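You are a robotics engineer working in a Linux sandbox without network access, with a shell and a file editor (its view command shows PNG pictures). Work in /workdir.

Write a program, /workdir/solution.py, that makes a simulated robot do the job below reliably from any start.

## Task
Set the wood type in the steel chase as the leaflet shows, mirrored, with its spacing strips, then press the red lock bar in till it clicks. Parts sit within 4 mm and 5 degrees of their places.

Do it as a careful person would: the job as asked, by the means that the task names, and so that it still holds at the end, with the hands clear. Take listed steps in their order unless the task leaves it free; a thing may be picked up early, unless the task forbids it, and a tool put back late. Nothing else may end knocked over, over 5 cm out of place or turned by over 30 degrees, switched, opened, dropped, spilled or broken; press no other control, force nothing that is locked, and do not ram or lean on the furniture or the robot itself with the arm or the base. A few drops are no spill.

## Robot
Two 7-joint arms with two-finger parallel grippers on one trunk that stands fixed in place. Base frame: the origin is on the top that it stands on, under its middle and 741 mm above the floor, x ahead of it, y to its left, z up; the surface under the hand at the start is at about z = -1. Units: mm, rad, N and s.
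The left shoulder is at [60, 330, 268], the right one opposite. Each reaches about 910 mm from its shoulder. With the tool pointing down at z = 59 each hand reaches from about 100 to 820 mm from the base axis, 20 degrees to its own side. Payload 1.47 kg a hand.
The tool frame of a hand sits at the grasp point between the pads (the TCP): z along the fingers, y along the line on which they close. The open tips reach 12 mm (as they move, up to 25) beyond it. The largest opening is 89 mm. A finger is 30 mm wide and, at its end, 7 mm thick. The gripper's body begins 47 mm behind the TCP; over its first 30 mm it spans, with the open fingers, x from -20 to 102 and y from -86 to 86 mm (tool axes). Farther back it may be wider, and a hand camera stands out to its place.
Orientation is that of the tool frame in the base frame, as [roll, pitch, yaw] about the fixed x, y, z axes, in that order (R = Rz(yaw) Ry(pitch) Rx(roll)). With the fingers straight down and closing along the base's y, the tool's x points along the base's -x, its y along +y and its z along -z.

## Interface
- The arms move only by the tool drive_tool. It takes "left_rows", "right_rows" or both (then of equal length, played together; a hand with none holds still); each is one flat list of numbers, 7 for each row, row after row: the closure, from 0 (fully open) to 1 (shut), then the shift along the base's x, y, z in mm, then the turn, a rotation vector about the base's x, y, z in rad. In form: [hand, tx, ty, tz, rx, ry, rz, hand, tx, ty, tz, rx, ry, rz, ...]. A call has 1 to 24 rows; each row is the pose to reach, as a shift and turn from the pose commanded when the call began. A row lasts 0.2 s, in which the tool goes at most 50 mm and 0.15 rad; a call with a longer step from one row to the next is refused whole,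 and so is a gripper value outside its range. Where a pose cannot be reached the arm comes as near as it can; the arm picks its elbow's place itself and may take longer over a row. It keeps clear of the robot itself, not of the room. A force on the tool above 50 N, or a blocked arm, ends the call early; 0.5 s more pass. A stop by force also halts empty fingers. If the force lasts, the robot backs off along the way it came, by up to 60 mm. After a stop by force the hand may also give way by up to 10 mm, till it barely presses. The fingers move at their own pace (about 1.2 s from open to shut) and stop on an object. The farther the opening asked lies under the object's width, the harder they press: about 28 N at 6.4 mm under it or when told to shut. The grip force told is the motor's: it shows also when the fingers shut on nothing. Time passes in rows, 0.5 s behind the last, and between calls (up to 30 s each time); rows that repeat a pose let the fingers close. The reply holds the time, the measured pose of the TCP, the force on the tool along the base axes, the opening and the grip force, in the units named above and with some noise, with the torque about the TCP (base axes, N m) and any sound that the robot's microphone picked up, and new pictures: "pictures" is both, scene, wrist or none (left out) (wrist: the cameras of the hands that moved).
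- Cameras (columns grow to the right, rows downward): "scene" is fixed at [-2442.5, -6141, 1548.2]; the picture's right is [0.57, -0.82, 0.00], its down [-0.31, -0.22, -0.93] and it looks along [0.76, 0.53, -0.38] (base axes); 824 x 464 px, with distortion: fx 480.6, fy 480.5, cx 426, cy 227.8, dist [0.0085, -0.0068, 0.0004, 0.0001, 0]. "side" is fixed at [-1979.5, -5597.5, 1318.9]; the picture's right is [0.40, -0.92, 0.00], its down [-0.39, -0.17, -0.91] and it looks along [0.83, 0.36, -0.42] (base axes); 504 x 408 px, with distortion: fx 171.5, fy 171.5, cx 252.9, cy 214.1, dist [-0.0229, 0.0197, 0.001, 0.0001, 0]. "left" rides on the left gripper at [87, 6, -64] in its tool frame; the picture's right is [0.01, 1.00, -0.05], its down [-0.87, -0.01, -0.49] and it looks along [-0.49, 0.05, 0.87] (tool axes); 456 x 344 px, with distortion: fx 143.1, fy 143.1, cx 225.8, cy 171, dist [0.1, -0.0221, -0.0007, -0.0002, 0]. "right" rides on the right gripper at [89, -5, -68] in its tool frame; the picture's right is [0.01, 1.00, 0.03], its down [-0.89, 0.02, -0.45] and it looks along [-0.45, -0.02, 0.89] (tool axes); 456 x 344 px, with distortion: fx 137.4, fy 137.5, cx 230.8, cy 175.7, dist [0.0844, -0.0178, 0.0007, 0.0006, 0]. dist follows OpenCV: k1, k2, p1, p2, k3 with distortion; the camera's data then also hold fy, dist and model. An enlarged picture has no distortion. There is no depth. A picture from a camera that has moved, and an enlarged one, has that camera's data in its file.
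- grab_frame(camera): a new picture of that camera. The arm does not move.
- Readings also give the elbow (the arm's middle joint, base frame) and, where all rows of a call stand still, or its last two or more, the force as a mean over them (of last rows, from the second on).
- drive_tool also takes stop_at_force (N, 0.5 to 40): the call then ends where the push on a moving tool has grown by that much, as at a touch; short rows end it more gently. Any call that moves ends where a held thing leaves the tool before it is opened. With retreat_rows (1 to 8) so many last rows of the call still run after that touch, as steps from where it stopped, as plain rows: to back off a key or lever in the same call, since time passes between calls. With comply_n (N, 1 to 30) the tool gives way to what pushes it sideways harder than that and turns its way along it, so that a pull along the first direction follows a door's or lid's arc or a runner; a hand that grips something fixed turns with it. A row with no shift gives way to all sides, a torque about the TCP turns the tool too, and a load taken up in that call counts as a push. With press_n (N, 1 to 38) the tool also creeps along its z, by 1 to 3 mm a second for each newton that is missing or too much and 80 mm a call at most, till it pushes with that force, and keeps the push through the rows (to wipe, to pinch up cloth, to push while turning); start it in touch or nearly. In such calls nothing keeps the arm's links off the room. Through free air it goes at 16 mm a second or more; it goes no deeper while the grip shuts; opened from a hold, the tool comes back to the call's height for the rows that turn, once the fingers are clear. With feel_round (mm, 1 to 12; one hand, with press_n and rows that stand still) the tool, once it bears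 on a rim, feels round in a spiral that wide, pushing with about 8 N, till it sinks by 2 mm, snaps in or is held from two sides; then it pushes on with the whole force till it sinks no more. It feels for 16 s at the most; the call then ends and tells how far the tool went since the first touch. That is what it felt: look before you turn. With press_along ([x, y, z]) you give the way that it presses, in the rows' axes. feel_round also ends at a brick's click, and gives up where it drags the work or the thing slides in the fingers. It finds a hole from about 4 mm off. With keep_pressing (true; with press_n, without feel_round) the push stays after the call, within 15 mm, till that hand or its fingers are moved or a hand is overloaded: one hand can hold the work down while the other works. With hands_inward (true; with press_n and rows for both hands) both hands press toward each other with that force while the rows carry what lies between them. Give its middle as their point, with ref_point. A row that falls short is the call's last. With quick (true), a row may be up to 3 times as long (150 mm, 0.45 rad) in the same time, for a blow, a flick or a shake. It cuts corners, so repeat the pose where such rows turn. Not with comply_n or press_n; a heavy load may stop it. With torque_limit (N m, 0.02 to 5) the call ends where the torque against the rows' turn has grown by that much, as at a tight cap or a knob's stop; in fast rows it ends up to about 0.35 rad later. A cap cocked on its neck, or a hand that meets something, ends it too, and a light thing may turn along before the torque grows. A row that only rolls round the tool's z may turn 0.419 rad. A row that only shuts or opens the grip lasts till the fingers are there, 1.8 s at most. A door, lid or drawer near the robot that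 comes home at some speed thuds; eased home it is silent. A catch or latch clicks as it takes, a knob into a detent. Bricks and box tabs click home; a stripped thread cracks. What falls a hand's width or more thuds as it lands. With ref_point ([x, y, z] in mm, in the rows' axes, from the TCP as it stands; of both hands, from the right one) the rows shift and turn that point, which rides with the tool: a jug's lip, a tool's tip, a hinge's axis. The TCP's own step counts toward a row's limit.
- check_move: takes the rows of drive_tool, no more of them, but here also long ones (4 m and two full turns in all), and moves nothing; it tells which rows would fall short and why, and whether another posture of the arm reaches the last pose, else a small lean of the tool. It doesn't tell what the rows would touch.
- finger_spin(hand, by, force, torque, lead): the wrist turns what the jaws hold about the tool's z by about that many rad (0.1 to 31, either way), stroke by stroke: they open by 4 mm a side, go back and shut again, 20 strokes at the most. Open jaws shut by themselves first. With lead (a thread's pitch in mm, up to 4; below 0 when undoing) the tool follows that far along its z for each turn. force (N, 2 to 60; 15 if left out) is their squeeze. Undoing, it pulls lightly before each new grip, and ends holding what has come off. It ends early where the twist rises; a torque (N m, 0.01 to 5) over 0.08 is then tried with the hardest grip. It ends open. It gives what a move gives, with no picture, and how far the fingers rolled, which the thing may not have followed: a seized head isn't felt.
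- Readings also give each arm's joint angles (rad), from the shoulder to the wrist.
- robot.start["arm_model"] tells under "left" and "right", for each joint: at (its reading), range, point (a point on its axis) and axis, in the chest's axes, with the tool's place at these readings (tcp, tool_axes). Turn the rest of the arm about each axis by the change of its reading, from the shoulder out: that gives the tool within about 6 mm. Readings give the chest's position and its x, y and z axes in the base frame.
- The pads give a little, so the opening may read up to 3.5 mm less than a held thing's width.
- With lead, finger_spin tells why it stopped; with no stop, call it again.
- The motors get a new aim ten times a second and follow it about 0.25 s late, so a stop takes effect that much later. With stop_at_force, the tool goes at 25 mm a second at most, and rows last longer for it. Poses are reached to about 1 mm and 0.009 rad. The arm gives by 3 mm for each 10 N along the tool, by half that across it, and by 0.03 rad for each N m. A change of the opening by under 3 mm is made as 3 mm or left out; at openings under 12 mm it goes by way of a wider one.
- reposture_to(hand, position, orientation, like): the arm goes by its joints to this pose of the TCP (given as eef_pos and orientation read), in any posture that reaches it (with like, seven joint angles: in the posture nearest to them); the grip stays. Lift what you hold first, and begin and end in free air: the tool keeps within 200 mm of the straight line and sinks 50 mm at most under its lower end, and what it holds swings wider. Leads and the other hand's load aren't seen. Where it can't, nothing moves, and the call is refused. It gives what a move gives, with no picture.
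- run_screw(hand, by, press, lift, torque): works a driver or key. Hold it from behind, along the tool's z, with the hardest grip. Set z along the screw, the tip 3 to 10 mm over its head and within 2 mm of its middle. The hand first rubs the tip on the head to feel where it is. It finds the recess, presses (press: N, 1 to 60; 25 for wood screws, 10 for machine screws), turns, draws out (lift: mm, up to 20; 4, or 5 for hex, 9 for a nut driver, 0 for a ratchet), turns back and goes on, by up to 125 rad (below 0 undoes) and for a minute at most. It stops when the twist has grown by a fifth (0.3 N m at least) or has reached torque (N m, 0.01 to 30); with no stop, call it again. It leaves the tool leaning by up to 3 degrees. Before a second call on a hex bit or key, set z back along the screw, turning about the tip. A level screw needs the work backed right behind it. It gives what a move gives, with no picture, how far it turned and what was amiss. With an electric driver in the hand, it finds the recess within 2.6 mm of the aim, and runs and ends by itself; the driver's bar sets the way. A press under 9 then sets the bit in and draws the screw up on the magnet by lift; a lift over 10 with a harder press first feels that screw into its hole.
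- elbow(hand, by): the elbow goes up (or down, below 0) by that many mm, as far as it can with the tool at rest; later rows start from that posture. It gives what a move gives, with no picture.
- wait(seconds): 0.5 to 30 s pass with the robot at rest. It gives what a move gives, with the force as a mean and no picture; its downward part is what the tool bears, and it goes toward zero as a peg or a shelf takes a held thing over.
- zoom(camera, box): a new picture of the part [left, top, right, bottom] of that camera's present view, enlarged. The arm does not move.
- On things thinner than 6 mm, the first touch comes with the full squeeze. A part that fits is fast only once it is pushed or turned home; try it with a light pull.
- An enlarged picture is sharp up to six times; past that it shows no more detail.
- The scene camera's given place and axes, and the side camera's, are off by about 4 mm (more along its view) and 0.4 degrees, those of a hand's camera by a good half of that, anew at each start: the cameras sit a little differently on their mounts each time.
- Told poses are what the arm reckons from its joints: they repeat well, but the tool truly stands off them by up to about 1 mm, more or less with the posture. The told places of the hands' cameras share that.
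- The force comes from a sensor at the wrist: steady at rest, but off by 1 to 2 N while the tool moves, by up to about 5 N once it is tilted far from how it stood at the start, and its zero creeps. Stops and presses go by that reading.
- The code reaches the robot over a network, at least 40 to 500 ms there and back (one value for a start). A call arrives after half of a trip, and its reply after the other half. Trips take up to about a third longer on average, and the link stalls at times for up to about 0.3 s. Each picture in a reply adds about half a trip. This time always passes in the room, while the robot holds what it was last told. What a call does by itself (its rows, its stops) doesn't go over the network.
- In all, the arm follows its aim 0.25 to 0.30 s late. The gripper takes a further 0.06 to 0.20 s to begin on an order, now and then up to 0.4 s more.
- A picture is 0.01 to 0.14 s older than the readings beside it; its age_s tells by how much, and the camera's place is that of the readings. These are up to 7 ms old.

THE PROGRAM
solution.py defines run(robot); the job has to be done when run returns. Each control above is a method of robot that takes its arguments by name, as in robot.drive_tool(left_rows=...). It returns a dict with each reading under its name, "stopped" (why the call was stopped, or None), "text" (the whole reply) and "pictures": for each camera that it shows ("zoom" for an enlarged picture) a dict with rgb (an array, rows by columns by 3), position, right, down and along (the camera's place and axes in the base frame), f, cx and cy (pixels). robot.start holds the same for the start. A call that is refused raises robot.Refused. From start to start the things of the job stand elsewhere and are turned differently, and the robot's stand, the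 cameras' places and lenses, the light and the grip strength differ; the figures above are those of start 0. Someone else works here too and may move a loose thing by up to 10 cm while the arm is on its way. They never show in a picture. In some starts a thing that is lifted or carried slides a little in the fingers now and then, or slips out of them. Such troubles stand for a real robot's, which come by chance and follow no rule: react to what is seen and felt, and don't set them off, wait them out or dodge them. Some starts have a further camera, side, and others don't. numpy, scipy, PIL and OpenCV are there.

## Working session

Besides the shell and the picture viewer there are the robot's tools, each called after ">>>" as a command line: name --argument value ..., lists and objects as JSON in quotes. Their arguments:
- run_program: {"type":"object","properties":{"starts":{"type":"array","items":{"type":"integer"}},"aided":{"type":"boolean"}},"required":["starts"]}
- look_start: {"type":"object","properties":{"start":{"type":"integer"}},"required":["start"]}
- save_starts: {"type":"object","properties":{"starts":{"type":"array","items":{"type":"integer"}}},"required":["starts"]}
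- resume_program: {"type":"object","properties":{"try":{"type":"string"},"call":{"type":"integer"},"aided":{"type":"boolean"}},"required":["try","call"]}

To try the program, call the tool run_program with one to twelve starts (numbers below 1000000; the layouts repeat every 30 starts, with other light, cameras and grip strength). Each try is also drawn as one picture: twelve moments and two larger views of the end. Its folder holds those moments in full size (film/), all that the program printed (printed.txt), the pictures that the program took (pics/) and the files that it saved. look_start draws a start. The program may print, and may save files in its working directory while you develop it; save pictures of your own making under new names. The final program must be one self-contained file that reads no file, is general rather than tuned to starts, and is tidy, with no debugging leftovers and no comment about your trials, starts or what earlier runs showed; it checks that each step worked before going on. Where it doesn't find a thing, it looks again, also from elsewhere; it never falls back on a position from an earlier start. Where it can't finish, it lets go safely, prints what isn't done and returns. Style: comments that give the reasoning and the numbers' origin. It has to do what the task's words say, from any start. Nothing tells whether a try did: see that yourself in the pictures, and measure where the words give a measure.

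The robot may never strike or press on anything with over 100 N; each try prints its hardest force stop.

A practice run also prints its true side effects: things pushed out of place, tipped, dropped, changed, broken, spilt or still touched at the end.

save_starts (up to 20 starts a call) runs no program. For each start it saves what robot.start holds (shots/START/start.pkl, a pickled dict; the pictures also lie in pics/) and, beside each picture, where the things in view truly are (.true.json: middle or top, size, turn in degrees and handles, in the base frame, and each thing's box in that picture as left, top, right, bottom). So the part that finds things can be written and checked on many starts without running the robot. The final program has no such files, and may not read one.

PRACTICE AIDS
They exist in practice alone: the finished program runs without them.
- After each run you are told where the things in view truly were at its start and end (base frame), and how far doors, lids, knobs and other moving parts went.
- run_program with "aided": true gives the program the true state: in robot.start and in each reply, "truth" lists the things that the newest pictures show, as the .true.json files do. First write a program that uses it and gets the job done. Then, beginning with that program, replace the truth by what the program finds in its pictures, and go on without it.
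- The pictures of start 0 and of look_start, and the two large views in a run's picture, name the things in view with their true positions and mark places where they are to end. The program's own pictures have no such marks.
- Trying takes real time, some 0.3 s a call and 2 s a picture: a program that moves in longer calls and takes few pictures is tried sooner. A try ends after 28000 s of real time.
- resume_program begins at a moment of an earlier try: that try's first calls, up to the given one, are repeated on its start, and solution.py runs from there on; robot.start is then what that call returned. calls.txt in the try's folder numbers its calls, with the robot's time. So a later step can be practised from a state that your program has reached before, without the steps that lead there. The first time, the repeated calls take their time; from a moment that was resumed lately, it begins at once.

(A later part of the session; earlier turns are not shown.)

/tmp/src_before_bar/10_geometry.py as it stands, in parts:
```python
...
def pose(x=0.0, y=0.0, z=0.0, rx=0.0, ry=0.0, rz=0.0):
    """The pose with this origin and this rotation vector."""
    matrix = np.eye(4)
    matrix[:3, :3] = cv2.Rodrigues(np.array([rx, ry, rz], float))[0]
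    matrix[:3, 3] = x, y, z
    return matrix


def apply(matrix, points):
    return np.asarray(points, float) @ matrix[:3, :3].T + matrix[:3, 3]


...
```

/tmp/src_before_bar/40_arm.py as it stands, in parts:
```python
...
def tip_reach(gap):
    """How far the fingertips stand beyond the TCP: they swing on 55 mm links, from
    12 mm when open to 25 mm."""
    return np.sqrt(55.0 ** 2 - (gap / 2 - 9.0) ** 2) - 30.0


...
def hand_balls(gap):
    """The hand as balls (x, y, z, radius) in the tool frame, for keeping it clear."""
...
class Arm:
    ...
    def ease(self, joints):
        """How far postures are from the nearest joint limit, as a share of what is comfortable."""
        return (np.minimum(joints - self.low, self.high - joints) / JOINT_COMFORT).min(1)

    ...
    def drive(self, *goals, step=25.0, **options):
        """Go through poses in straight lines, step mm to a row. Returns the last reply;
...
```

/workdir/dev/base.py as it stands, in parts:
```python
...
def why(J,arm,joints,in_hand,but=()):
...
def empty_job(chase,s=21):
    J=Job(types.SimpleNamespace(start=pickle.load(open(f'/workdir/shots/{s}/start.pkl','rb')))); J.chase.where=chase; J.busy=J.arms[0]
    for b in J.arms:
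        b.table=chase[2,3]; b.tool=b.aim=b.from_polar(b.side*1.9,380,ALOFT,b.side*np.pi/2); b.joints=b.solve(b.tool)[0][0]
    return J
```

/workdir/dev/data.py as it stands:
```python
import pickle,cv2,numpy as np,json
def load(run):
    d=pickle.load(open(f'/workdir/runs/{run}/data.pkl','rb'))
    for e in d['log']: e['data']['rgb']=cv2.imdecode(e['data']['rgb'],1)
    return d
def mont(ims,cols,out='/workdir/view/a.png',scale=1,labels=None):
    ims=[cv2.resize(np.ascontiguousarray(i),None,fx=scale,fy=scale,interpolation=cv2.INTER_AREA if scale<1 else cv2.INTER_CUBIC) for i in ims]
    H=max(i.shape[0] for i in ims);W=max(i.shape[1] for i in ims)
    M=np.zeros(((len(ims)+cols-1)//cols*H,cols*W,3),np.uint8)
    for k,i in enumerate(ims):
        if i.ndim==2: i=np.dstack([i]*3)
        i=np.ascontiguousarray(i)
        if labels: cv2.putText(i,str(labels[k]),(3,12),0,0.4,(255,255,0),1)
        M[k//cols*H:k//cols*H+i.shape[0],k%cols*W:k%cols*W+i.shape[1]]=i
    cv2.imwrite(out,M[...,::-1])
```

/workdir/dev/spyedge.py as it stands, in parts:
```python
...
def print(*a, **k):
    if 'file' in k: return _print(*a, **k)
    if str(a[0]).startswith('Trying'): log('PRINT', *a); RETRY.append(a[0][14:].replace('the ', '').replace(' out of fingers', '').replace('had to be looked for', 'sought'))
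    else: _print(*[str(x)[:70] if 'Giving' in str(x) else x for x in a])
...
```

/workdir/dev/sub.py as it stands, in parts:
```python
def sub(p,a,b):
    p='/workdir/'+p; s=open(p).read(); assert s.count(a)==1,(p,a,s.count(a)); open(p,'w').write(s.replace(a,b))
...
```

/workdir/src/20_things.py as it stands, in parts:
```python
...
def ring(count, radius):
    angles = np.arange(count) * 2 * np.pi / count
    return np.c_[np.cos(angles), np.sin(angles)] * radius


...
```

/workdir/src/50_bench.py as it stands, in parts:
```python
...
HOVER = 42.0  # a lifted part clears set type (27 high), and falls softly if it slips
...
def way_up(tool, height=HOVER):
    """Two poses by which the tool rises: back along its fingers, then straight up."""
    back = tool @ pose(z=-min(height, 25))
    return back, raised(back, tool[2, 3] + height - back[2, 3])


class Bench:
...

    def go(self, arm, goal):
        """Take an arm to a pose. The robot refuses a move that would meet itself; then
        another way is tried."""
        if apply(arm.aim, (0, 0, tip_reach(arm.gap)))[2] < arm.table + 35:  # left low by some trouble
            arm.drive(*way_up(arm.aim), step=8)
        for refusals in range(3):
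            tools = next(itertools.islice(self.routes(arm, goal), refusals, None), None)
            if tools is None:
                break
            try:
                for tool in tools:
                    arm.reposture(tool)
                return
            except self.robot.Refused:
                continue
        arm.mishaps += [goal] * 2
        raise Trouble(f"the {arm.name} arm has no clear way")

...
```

```bash
cd /workdir/dev; W=200 ./lg 023_start25 85 240 | grep -v "TROUBLE\|recognised\|search \|inspect " | head -150; grep -h "inspected lock" ../runs/023_*/log.txt | cut -c1-200 | head -30
```

```text
[85 138] . drive l 24 [351. -193.7 23.9] F [-0.3 0. 1. ] gap 0.0 stopped in row 24: the force
[86 139] . wait l 0 [351.1 -193.8 23.9] F [-0.2 -0.2 0.5] gap 0.0 
[87 141] . drive l 3 [351.9 -194.9 73.8] F [-0.1 -0.2 0.3] gap 0.0 
[87 141] CAL left table -4.36 [1.49 -0.97 -2.57] [-4. 6. 3.]
[87 141] pick green strip
[87 141] grip left tilt 0.0 width 20 gap 33 [0 0 3]
[90 151] . drive l 2 [520.3 164.7 65.6] F [-0.2 -0.1 0.4] gap 32.9 
[91 151] sight l green strip [521.68 163.91 -4.44] [0. 0. -1413.] score 1.00 weak 1.00 seen 0.93 err [0.68 -0.09 0.56] 0.1deg tilt 0 
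[92 155] . drive l 19 [521.3 163.3 23.6] F [-0.2 -0.1 0.3] gap 32.9 
[93 157] . drive l 2 [521.3 163.3 23.6] F [-0.2 -0.1 0.6] gap 19.9 
[94 157] held green strip tips [0.45 -0.09 2.94] axis [1.61 0.15] yaw -4 score 1.00 weak 1.00 seen 0.45 err [0.29 -0.3 0.67] -0.2deg tilt 0
[95 159] . drive l 5 [521.1 163.7 65.8] F [-0.2 -0.1 -0.1] gap 19.9 
[101 173] . drive l 2 [282.2 81.7 42.5] F [0.3 -0.7 -0.6] gap 31.9 
[101 173] DROP green strip [300. 100. 30.72] [1078. -447. -697.]
[102 174] . drive l 1 [266.1 65.9 53.3] F [0.3 -0.7 -0.6] gap 31.9 
[102 174] PRINT Trying again: DROP green.
[113 184] inspected green strip True [306.34 104.57 -4.36] [0. 0. 2312.] lean 0.01 score 0.93 ev 197 seen 1.00 err [0.34 -0.43 1.31] -0.5deg tilt 0
[113 184] pick green strip
[113 184] grip left tilt 0.0 width 20 gap 33 [0 0 3]
[115 191] . drive l 2 [306. 104.3 66. ] F [-0.2 -0.2 0.3] gap 31.9 
[116 191] sight l green strip [304.97 105.96 -5.38] [-3. 1. 2311.] score 1.00 weak 1.00 seen 0.93 err [-1.03 0.97 -0.38] -0.6deg tilt 0 
[117 195] . drive l 19 [304.8 106.3 23.3] F [-0.3 -0.1 0.3] gap 31.9 
[118 197] . drive l 2 [304.6 106.5 23.2] F [0. -0.2 0.4] gap 19.9 
[119 197] held green strip tips [0.25 -0.08 2.84] axis [2.72 0.1 ] yaw -4 score 1.00 weak 1.00 seen 0.45 err [-1.19 1.21 0.37] -0.6deg tilt 0
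[120 199] . drive l 5 [304.4 106.8 65.5] F [-0.4 -0.1 -0.1] gap 19.9 
[120 199] set_in left green strip
[123 203] sight l chase [351.41 -194.16 -4.47] [0. 0. 1378.] score 0.99 weak 0.99 seen 0.92 err [0.42 -0.16 0.53] -0.1deg tilt 0 
[124 203] held green strip tips [1.68 0.19 2.94] axis [-11.29 0.06] yaw 2 score 1.00 weak 1.00 seen 0.54 err [-0.02 -0.62 0.39] 0.0deg tilt 4
[125 209] . drive l 21 [337.4 -252.9 28.2] F [-1.6 0.7 0.2] gap 19.9 
[126 210] . drive l 2 [338.2 -252.7 28.2] F [-0.3 0. 0.3] gap 26.8 
[127 212] . drive l 5 [337.6 -252.4 70.1] F [-0.2 -0.1 0.5] gap 26.8 
[128 212] sight l chase [351.27 -194.49 -4.72] [1. 0. 1378.] score 1.00 weak 1.00 seen 0.86 err [0.28 -0.49 0.28] -0.1deg tilt 0 
[129 212] sight l green strip [338.13 -252.97 -0.56] [0. -0. 2947.] score 0.95 weak 0.70 seen 0.80 err [-1.87 0.03 0.44] -0.1deg tilt 0 MISFIT [20.08 1.69 0.17 -0.06 0.04]
[129 212] push_home green strip
[130 214] . drive l 2 [337.6 -252.5 70.3] F [-0.1 -0.1 0.5] gap 0.0 
[132 214] sight l chase [351.42 -194.33 -4.55] [1. 0. 1378.] score 1.00 weak 1.00 seen 0.88 err [0.43 -0.33 0.45] -0.0deg tilt 0 
[133 219] . drive l 19 [342.3 -232.2 30.2] F [-0.1 0.1 0.4] gap 0.0 
[134 222] . drive l 10 [338.1 -253.8 29.1] F [-0.1 0.2 0.4] gap 0.0 
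[135 225] . drive l 13 [337.9 -256.9 29.3] F [-0.4 1.3 0.4] gap 0.0 stopped in row 13: the force
[136 226] . drive l 2 [337.7 -252.4 30.8] F [0. 0. 0.6] gap 0.0 
[137 227] . drive l 3 [337.8 -252.1 82. ] F [-0.1 0.1 0.4] gap 0.0 
[138 227] sight l chase [351.25 -194.45 -4.44] [0. 0. 1378.] score 1.00 weak 1.00 seen 1.00 err [0.25 -0.45 0.56] -0.1deg tilt 0 
[139 227] sight l green strip [334.87 -272.95 -0.13] [0. -0. 2945.] score 0.97 weak 0.96 seen 0.79 err [-1.13 0.05 0.87] -0.2deg tilt 0 MISFIT [-0.18 1.01 0.31 -0.19 0.01]
[139 227] pick lock bar
[139 227] grip right tilt 0.15 width 24.0 gap 37.0 [0 0 3]
[139 227] park left
[146 242] . drive r 2 [52.9 -578.4 67.9] F [-0.1 -0.1 -0.1] gap 36.8 
[147 242] sight r lock bar [59.68 -577.22 -4.87] [-0. 1. -2788.] score 1.00 weak 1.00 seen 0.77 err [0.68 0.77 -0.37] 0.3deg tilt 0 
[148 246] . drive r 19 [55.8 -579.5 25.4] F [-0.2 0.1 -0.2] gap 36.8 
[149 249] . drive r 2 [56.4 -578.2 25.4] F [-0.3 -0.1 -0.2] gap 24.0 
[150 249] held lock bar tips [0.69 0.42 5.41] axis [-148.34 1. ] yaw -1 score 0.98 weak 0.95 seen 0.57 err [0.32 0.8 -0.15] 0.3deg tilt 0
[151 251] . drive r 5 [52.5 -579.1 67.1] F [-0.2 -0.2 -1.6] gap 24.0 
[151 251] set_aside right
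[154 254] held lock bar tips [0.86 0.16 5.65] axis [-144.97 0.83] yaw 2 score 0.94 weak 0.90 seen 0.59 err [-0.89 0.67 0.41] -0.1deg tilt 0
[155 259] . drive r 18 [303.6 -403.4 26.8] F [-0.4 -0.2 -1.5] gap 24.0 
[156 260] . drive r 2 [303.6 -403.4 26.8] F [-0.3 -0.1 -0.2] gap 35.2 
[157 262] . drive r 5 [305.3 -406. 69.2] F [-0.4 -0.2 -0.4] gap 35.5 
[157 262] pick lock bar
[157 262] grip right tilt 0.0 width 12 gap 20 [0 -4 15]
[158 263] . drive r 2 [305.5 -405.9 69. ] F [-0.3 -0.1 -0.2] gap 20.4 
[160 264] sight r lock bar [300.87 -400.06 -4.97] [1. 1. -787.] score 0.97 weak 0.89 seen 0.77 err [-0.12 0.92 -0.47] -0.1deg tilt 0 
[161 268] . drive r 19 [298.1 -402.9 34.7] F [-0.3 -0.2 -0.2] gap 20.4 
[162 270] . drive r 2 [298. -402.8 34.7] F [-0.8 0.1 0.7] gap 12.0 
[163 270] held lock bar tips [0.33 -3.61 14.68] axis [13.52 -0.43] yaw -0 score 1.00 weak 1.00 seen 0.49 err [-0.67 1. -0.39] 0.0deg tilt 0
[164 272] . drive r 5 [297.5 -402.7 77.4] F [-0.3 -0.1 -1.6] gap 12.0 
[170 282] . drive r 3 [202.4 76.5 53.4] F [-0.4 -0.2 -1.9] gap 12.0 
[171 284] . drive r 2 [202.4 76.5 53.4] F [-0.3 -0.1 -0.5] gap 23.6 
[171 284] DROP lock bar [175. 50. 20.43] [-1078. 447. -697.]
[172 284] . drive r 1 [209.8 83.4 56. ] F [0.2 -0.7 -0.4] gap 23.6 
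[172 284] PRINT Trying again: the right arm fell short of a pose.
[183 296] inspected lock bar True [190.52 64.46 -4.76] [0. 0. -778.] lean 0.01 score 0.88 ev 270 seen 0.81 err [0.5 0.41 -0.06] 0.4deg tilt 0
[183 296] pick lock bar
[183 296] grip right tilt 0.0 width 12 gap 20 [0 -4 15]
[184 300] . drive r 2 [209.7 83.2 164.6] F [-0.3 0.1 -0.4] gap 19.6 
[186 306] sight r lock bar [190.08 64.74 -4.89] [1. 1. -779.] score 0.96 weak 0.89 seen 0.71 err [0.08 0.73 -0.39] 0.4deg tilt 0 
[187 310] . drive r 19 [187.6 62.3 34.9] F [-0.2 0.2 -0.3] gap 19.6 
[188 312] . drive r 2 [187.4 62.1 34.7] F [-0.3 0. -0.2] gap 12.0 
[189 312] held lock bar tips [-0.05 -3.72 14.66] axis [13.9 -0.4] yaw -0 score 1.00 weak 1.00 seen 0.41 err [-0.03 0.64 -0.39] 0.4deg tilt 0
[190 313] . drive r 5 [187.3 61.8 76.8] F [-0.2 0. -1.7] gap 12.0 
[195 322] . drive r 3 [138.8 75.2 60.7] F [-0.5 -0.2 -1.9] gap 12.0 
[196 324] . drive r 2 [139. 75.2 60.6] F [-0.2 -0.3 -0.7] gap 23.6 
[196 324] DROP lock bar [100. 75. 35.47] [886. 886. 1383.]
[197 325] . drive r 1 [164. 74. 66.7] F [-0.1 -0.1 -0.8] gap 23.6 
[197 325] PRINT Trying again: DROP lock .
[208 335] inspected lock bar True [169.31 75.39 12.02] [-1806. -1765. 685.] lean 2.40 score 0.89 ev 193 seen 0.56 err [0.22 0.57 0.28] -0.4deg tilt 138
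[208 335] pick lock bar
[208 335] grip left tilt 1.57 width 12.0 gap 18.0 [45. 0. 17.]
[208 335] park right
[215 354] . drive l 2 [125.6 122.1 69.4] F [0.3 -0.3 0. ] gap 18.0 
[216 354] sight l lock bar [168.35 74.9 12.18] [-1809. -1762. 683.] score 0.85 weak 0.00 seen 0.32 err [-0.73 0.1 0.43] -0.6deg tilt 138 
[217 359] . drive l 23 [143.1 121.4 28.3] F [0.3 -0.3 0.2] gap 18.0 
[218 360] . drive l 2 [143.1 121.4 28.4] F [0.3 -0.2 0.8] gap 12.0 
[219 360] held lock bar tips [45.9 -5.9 5.93] axis [14.75 999.89] yaw -15 score 0.90 weak 0.86 seen 0.26 err [-0.9 -0.05 0.7 ] -1.1deg tilt 138
[220 363] . drive l 6 [124.6 120.8 70. ] F [0.1 -0.3 -1.3] gap 12.0 
[220 363] set_aside left
[227 375] held lock bar tips [46.26 -6.51 6.21] axis [19.03 999.82] yaw -19 score 0.94 weak 0.91 seen 0.21 err [0.76 0.45 0.42] 1.2deg tilt 36
[228 379] . drive l 18 [112.9 126.7 27.2] F [-0.8 0.1 -0.6] gap 12.0 
[229 380] . drive l 2 [113. 126.7 27.1] F [-0.5 0.1 0.4] gap 23.6 
[230 382] . drive l 6 [121.7 135.5 36.2] F [-0.8 0.1 0.5] gap 23.6 
[230 382] PRINT Trying again: the left arm fell short of a pose.
[230 382] pick lock bar
[230 382] grip left tilt 0.0 width 12 gap 20 [0 -4 15]
[231 383] . drive l 2 [121.7 135.5 36.1] F [-0.7 -0.1 0.6] gap 19.6 
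[232 384] . drive l 8 [121.7 135.5 36.1] F [-0.8 -0.1 0.6] gap 19.6 
[232 384] PRINT Trying again: the left arm fell short of a pose.
[232 384] pick lock bar
[232 384] grip left tilt 0.0 width 12 gap 20 [0 -4 15]
[233 384] . drive l 8 [121.7 135.5 36.1] F [-0.8 -0.2 0.4] gap 19.6 
[233 384] PRINT Trying again: the left arm fell short of a pose.
[233 384] pick lock bar
[233 384] grip left tilt 0.0 width 12 gap 20 [0 -4 15]
[234 385] . drive l 8 [121.7 135.5 36.1] F [-0.9 0. 0.5] gap 19.6 
[234 385] PRINT Trying again: the left arm fell short of a pose.
[234 385] pick lock bar
[234 385] grip left tilt 0.0 width 12 gap 20 [0 -4 15]
[235 386] . drive l 8 [121.7 135.5 36.1] F [-0.8 -0.1 0.5] gap 19.6 
[235 386] PRINT Trying again: the left arm fell short of a pose.
[235 386] pick lock bar
[235 386] grip left tilt 0.0 width 12 gap 20 [0 -4 15]
[236 387] . drive l 8 [121.7 135.5 36.1] F [-0.9 0. 0.3] gap 19.6 
[236 387] PRINT Trying again: the left arm fell short of a pose.
[236 387] pick lock bar
[236 387] grip left tilt 0.0 width 12 gap 20 [0 -4 15]
[237 388] . drive l 8 [121.7 135.5 36.1] F [-0.9 0. 0.5] gap 19.6 
[237 388] PRINT Trying again: the left arm fell short of a pose.
[237 388] pick lock bar
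[237 388] grip left tilt 0.0 width 12 gap 20 [0 -4 15]
[238 389] . drive l 8 [121.7 135.5 36.1] F [-0.8 0. 0.5] gap 19.6 
[238 389] PRINT Trying again: the left arm fell short of a pose.
[238 389] pick lock bar
[238 389] grip left tilt 0.0 width 12 gap 20 [0 -4 15]
[239 390] . drive l 8 [121.7 135.5 36.1] F [-0.8 -0.1 0.6] gap 19.6 
[239 390] PRINT Trying again: the left arm fell short of a pose.
[239 390] pick lock bar
[239 390] grip left tilt 0.0 width 12 gap 20 [0 -4 15]
[240 390] . drive l 8 [121.7 135.5 36.1] F [-0.8 0. 0.6] gap 19.6 
[240 390] PRINT Trying again: the left arm fell short of a pose.
[240 390] pick lock bar
[240 390] grip left tilt 0.0 width 12 gap 20 [0 -4 15]
[219   405]   inspected lock bar True [ 361.64 -563.66   -0.86] [   -0.    -0. -2326.] lean 0.04 score 0.97 ev 339 seen 0.81 err [-110.22  -58.79   -0.64] 73.8deg tilt 0
[244   454]   inspected lock bar True [ 399.77 -566.69   -0.86] [   0.    0. 3123.] lean 0.02 score 0.97 ev 333 seen 0.81 err [-72.23 -61.8   -0.47] 25.9deg tilt 0
[270   502]   inspected lock bar True [ 474.86 -458.23   -0.86] [  0.   0. -16.] lean 0.02 score 0.95 ev 322 seen 0.81 err [ 2.86 46.69 -0.17] -153.9deg tilt 0
[245   409]   inspected lock bar True [ 531.14 -180.52   -3.96] [   -0.    -0. -2340.] lean 0.03 score 0.94 ev 303 seen 0.81 err [0.23 0.36 0.11] -0.1deg tilt 0
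[270   449]   inspected lock bar True [ 496.37 -335.54   -3.96] [   0.    0. -975.] lean 0.01 score 0.93 ev 267 seen 0.79 err [0.33 0.42 0.25] 0.2deg tilt 0
[293   485]   inspected lock bar True [ 507.8  -221.63   13.63] [-2369.  -482.   182.] lean 2.41 score 0.92 ev 176 seen 0.57 err [-1.92 -0.16  0.82] -0.1deg tilt 138
[183   296]   inspected lock bar True [190.52  64.46  -4.76] [   0.    0. -778.] lean 0.01 score 0.88 ev 270 seen 0.81 err [ 0.5   0.41 -0.06] 0.4deg tilt 0
[208   335]   inspected lock bar True [169.31  75.39  12.02] [-1806. -1765.   685.] lean 2.40 score 0.89 ev 193 seen 0.56 err [0.22 0.57 0.28] -0.4deg tilt 138
[158   273]   inspected lock bar True [288.75  61.98  -5.86] [   -0.    -0. -2318.] lean 0.03 score 0.94 ev 299 seen 0.81 err [-0.16 -0.1  -0.64] -0.8deg tilt 0
[183   309]   inspected lock bar True [ 148.48 -149.73   -5.86] [   0.    0. 3055.] lean 0.02 score 0.99 ev 315 seen 0.81 err [-0.52  0.18 -0.38] -1.0deg tilt 0
[222   376]   inspected lock bar True [495.02 251.87  -5.66] [    0.     0. -1523.] lean 0.01 score 0.97 ev 319 seen 0.79 err [ 0.07 -0.13  0.45] -0.2deg tilt 0
```

```bash
cd /workdir; ls runs/023_start25; sed -n 224,233p runs/023_start25/calls.txt | cut -c1-400; grep -E '^\[22[0-7]' runs/023_start25/log.txt | cut -c1-150; grep -l "fell short" runs/01[5-9]*/log.txt runs/02*/log.txt
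```

```text
calls.txt
film
film.png
log.txt
pics
printed.txt
round113.pkl
round183.pkl
round208.pkl
solution.py
start.pkl
224 372.4 s reposture_to
225 373.6 s reposture_to
226 374.7 s reposture_to
227 374.8 s zoom
228 379.0 s drive_tool
229 380.4 s drive_tool
230 381.6 s drive_tool
231 382.7 s drive_tool
232 383.5 s drive_tool
233 384.4 s drive_tool
[220   363]    . drive l 6 [124.6 120.8  70. ] F [ 0.1 -0.3 -1.3] gap 12.0 
[220   363] set_aside left
[221   366]    . repos l 0 [170.8 106.6  69.4] F [-0.1 -0.3 -1. ] gap 12.0 
[222   368]    . repos l 0 [222.  101.6  69.5] F [-0.2 -0.1 -0.7] gap 12.0 
[223   370]    . repos l 0 [276.6 107.8  67.6] F [-0.6  0.  -0.8] gap 12.0 
[224   372]    . repos l 0 [332.9 126.6  67.7] F [-0.8  0.  -0.8] gap 12.0 
[225   374]    . repos l 0 [212.4 101.2  67.2] F [-0.8  0.  -0.6] gap 12.0 
[226   375]    . repos l 0 [112.  126.7  67.9] F [-0.7  0.1 -0.6] gap 12.0 
[227   375]  held lock bar tips [46.26 -6.51  6.21] axis [ 19.03 999.82] yaw -19 score 0.94 weak 0.91 seen 0.21 err [0.76 0.45 0.42] 1.2deg tilt 36
runs/018_start6/log.txt
runs/019_start21/log.txt
runs/019_start22/log.txt
runs/020_start11/log.txt
runs/023_start25/log.txt
```

View /workdir/runs/023_start25/film.png

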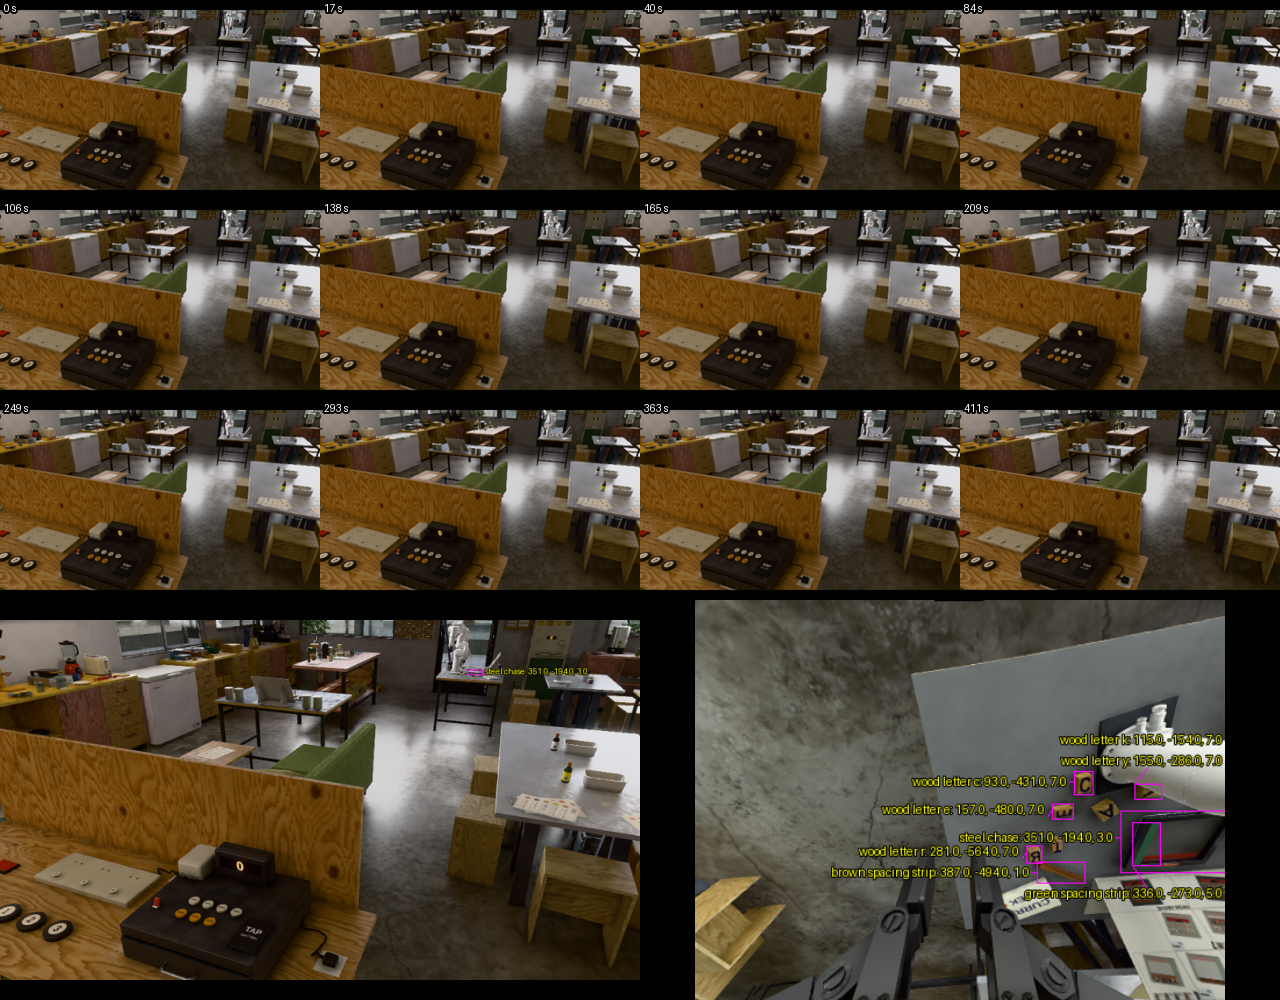

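```bash
cd /workdir; cat > solution.py <<'E'
import numpy as np
def run(robot):
    s=robot.start
    print(s['text'][:700])
    print(s['left_joint angles'], s['left_orientation'])
    for name,d in dict(up=(0,0,30),x=(30,0,0),mx=(-30,0,0),y=(0,30,0),my=(0,-30,0),upmy=(0,-20,30),upx=(20,0,30)).items():
        r=robot.check_move(left_rows=[.7,*d,0,0,0]); print(name,r['text'][:300])
    r=robot.drive_tool(left_rows=[.74,0,0,5,0,0,0,.74,0,0,10,0,0,0]); print(r['text'][:600])
    p=np.array(r['left_eef_pos'])
    for d in ((0,0,40),(20,-20,40),(0,-40,40)):
        try:
            r=robot.reposture_to(hand='left',position=(p+d).tolist(),orientation=s['left_orientation'],like=s['left_joint angles']); print(d,r['text'][:400]); break
        except robot.Refused as e: print(d,e)
E
```

```text
(no output)
```

>>> resume_program --try "023_start25" --call 230 --aided true

```text
start 25: the program ran to its end; ended at 384 s after 9 calls; force stops 0; side effects: none; picture: runs/024_start25/film.png
truly, at the start (base frame, mm): steel chase middle [351.0, -194.0, 3.0], turned 79.0 degrees; green spacing strip middle [521.0, 164.0, 1.0], turned -171.0 degrees; brown spacing strip middle [316.0, 276.0, 1.0], turned -15.0 degrees; brown spacing strip middle [387.0, -494.0, 1.0], turned -132.0 degrees; wood letter c middle [93.0, -431.0, 7.0], turned -92.0 degrees; wood letter u middle [403.0, 11.0, 7.0], turned -39.0 degrees; wood letter r middle [206.0, 149.0, 7.0], turned -122.0 degrees; wood letter r middle [281.0, -564.0, 7.0], turned 88.0 degrees; wood letter y middle [155.0, -286.0, 7.0], turned 177.0 degrees; wood letter w middle [283.0, 9.0, 7.0], turned 67.0 degrees; wood letter e middle [439.0, 90.0, 7.0], turned -114.0 degrees; wood letter e middle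 [157.0, -480.0, 7.0], turned -6.0 degrees; star block middle [170.0, -91.0, 7.0], turned -46.0 degrees; lock bar middle [59.0, -578.0, 6.0], turned -160.0 degrees; leaflet middle [584.0, -202.0, 128.0], turned -100.0 degrees; wood letter t middle [264.0, -502.0, 7.0], turned -92.0 degrees
truly, at the end (base frame, mm): steel chase middle [351.0, -194.0, 3.0], turned 79.0 degrees; green spacing strip middle [336.0, -273.0, 5.0], turned -101.0 degrees; brown spacing strip middle [316.0, 276.0, 1.0], turned -15.0 degrees; brown spacing strip middle [387.0, -494.0, 1.0], turned -132.0 degrees; wood letter c middle [93.0, -431.0, 7.0], turned -92.0 degrees; wood letter u middle [403.0, 11.0, 7.0], turned -39.0 degrees; wood letter r middle [206.0, 149.0, 7.0], turned -122.0 degrees; wood letter r middle [281.0, -564.0, 7.0], turned 88.0 degrees; wood letter y middle [155.0, -286.0, 7.0], turned 177.0 degrees; wood letter w middle [283.0, 9.0, 7.0], turned 67.0 degrees; wood letter e middle [439.0, 90.0, 7.0], turned -114.0 degrees; wood letter e middle [157.0, -480.0, 7.0], turned -6.0 degrees; wood letter k middle [115.0, -154.0, 7.0], turned -83.0 degrees; star block middle [170.0, -91.0, 7.0], turned -46.0 degrees
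t: 381.6
left_eef_pos: [121.7, 135.7, 36.3]
left_orientation: [-2.193, -0.009, 2.342]
left_ft_force: [-0.8, 0.1, 0.5]
left_torque: [-0.06, -0.06, 0.04]
left_finger_gap: 23.6
left_finger_force: 0.1
left_joint angles: [0.452, -0.037, -0.028, 2.993, 1.079, 1.028, 1.782]
left_elbow: [98.0, 313.1, 563.2]
left hand out of reach, approached as far as the arm can: row 3 (row 3: the arm would meet the robot's body; short by 9.0 mm and 0.0 rad)
right_eef_pos: [-62.9, -689.9, 345.0]
right_orientation: [3.14, 0.002, 2.813]
right_ft_force: [-0.2, -0.3, -0.4]
right_torque: [0.07, -0.03, -0.01]
right_finger_gap: 23.6
right_finger_force: 0.0
right_joint angles: [-1.85, -0.33, -0.044, 2.039, -0.012, 1.435, 1
[0.452, -0.037, -0.028, 2.993, 1.079, 1.028, 1.782] [-2.193, -0.009, 2.342]
up every row is in reach
x every row is in reach
mx left hand would fall short: row 1 (row 1: the arm would meet the robot's body; short by 30.0 mm and 0.0 rad; no clear posture reaches the last pose from here; it does with the tool turned by [0.105, 0.105, -0.209] rad about the base axes)
y left hand would fall short: row 1 (row 1: the arm would meet the robot's body; short by 30.0 mm and 0.0 rad; no clear posture reaches the last pose from here; it does with the tool turned by [0.105, 0.105, -0.209] rad about the base axes)
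my every row is in reach
upmy every row is in reach
upx every row is in reach
t: 382.9
left_eef_pos: [121.0, 135.7, 46.5]
left_orientation: [-2.193, -0.009, 2.342]
left_ft_force: [-0.8, 0.0, 0.5]
left_torque: [-0.05, -0.07, 0.03]
left_finger_gap: 23.6
left_finger_force: 0.0
left_joint angles: [0.445, -0.105, -0.03, 3.011, 1.042, 1.052, 1.834]
left_elbow: [80.1, 322.1, 564.9]
right_eef_pos: [-62.9, -689.9, 345.0]
right_orientation: [3.14, 0.002, 2.813]
right_ft_force: [-0.2, -0.2, -0.5]
right_torque: [0.05, -0.03, 0.0]
right_finger_gap: 23.6
right_finger_force: 0.1
right_joint angles: [-1.85, -0.33, -0.044, 2.039, -0.012, 1.435, 1.581]
right_elbow: [70.0, -286.0, 562.1]

(0, 0, 40) t: 384.1
left_eef_pos: [120.9, 135.6, 86.1]
left_orientation: [-2.194, -0.007, 2.346]
left_ft_force: [-0.7, -0.1, 0.4]
left_torque: [-0.05, -0.05, 0.01]
left_finger_gap: 23.6
left_finger_force: 0.0
left_joint angles: [0.145, -0.365, 0.241, 3.044, 0.977, 1.248, 1.976]
left_elbow: [2.0, 325.9, 560.2]
right_eef_pos: [-62.9, -689.8, 345.0]
right_orientation: [3.14, 0.002, 2.813]
right_ft_force: [-0.2,
```

```bash
cd /workdir/dev; cat > t37.py <<'E'
from base import *
J=empty_job(pose(351,-194,-4.4,rz=1.38),25); a=J.arms[0]
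for q in ([0.452, -0.037, -0.028, 2.993, 1.079, 1.028, 1.782],[0.445, -0.105, -0.03, 3.011, 1.042, 1.052, 1.834],[0.145, -0.365, 0.241, 3.044, 0.977, 1.248, 1.976]):
    q=np.array(q)*a.sense
    print(why(J,a,q[None],hand_balls(23.6)),a.ease(q[None]),a.high[3])
E
python t37.py; grep -h -B3 "PRINT.*fell short" ../runs/01[89]*/log.txt ../runs/020*/log.txt | grep -v TROUBLE | cut -c1-140 | head -30
```

```text
[(0.83, 'foot5', (0, 10)), (3.59, 'foot6', (0, 10)), (3.74, 'foot4', (0, 10))] [0.84] 3.11905
[(0.78, 'foot5', (0, 10)), (3.86, 'foot6', (0, 10)), (4.35, 'foot4', (0, 10))] [0.72] 3.11905
[(0.75, 'foot5', (0, 10)), (4.49, 'self', (0, 0, 1)), (5.58, 'foot6', (0, 10))] [0.5] 3.11905
[571  1054]    . drive r 15 [218.  283.9  46.5] F [ -4.7 -21.   37.8] gap 0.0 heard: snap
[572  1056]    . drive r 7 [217.  282.6  76.8] F [ 0.5  0.  -0.1] gap 0.0 
[572  1056] PRINT Trying again: the right arm fell short of a pose.
--
[578  1075]    . drive r 15 [217.8 283.1  46.5] F [ -5.2 -21.6  36.8] gap 0.0 
[579  1077]    . drive r 7 [216.7 283.3  78.9] F [0.5 0.3 0.3] gap 0.0 
[579  1077] PRINT Trying again: the right arm fell short of a pose.
--
[514   938]  sight r K [  82.47 -411.56   -0.06] [   0.    0. 1933.] score 0.82 weak 0.08 seen 0.63 err [-0.53  0.43  0.44] -0.2deg tilt 0 
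[515   944]    . drive r 22 [  87.9 -425.5   47.7] F [-0.7 -1.5 -1. ] gap 55.2 
[515   944] PRINT Trying again: the right arm fell short of a pose.
--
[624  1021]  sight l lock bar [ 166.62 -337.18   -9.13] [   -0.    -0. -1782.] score 0.92 weak 0.75 seen 0.95 err [-0.38 -0.18  0.37] -0.1de
[625  1025]    . drive l 20 [ 176.5 -291.7   37.2] F [ 0.1 -0.5  0.5] gap 36.8 
[625  1025] PRINT Trying again: the left arm fell short of a pose.
--
[629  1034]  sight l lock bar [ 166.24 -339.36   -9.74] [    4.     3. -1782.] score 0.74 weak 0.22 seen 0.89 err [-0.77 -2.4  -0.24] -0.1de
[630  1037]    . drive l 20 [ 175.7 -293.2   39.6] F [-0.1 -0.2  0.7] gap 36.8 
[630  1037] PRINT Trying again: the left arm fell short of a pose.
```

```bash
cd /workdir/dev; cat > /tmp/e.py <<'E'
from sub import *
sub('src/50_bench.py','''    def go(self, arm, goal):
        """Take an arm to a pose. The robot refuses a move that would meet itself; then
        another way is tried."""
        if apply(arm.aim, (0, 0, tip_reach(arm.gap)))[2] < arm.table + 35:  # left low by some trouble
            arm.drive(*way_up(arm.aim), step=8)
''','''    def go(self, arm, goal):
        """Take an arm to a pose, and first up if some trouble has left it low. The robot
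        doesn't make a move that it finds too near to itself; then another way is tried."""
        for sideways in (-25 * arm.aim[:2, 2], (0, 0), *ring(4, 12)):
            if apply(arm.aim, (0, 0, tip_reach(arm.gap)))[2] < arm.table + 35:
                with suppress(Trouble):
                    arm.drive(pose(*sideways, HOVER) @ arm.aim, step=8)
''')
E
PYTHONPATH=. python /tmp/e.py; sed -i 's/^SALT = .*/SALT = 1/' drops.py; cat spy.py drops.py > spydrops.py; ./build.sh dev/spydrops.py
```

```text
1878 solution.py
```

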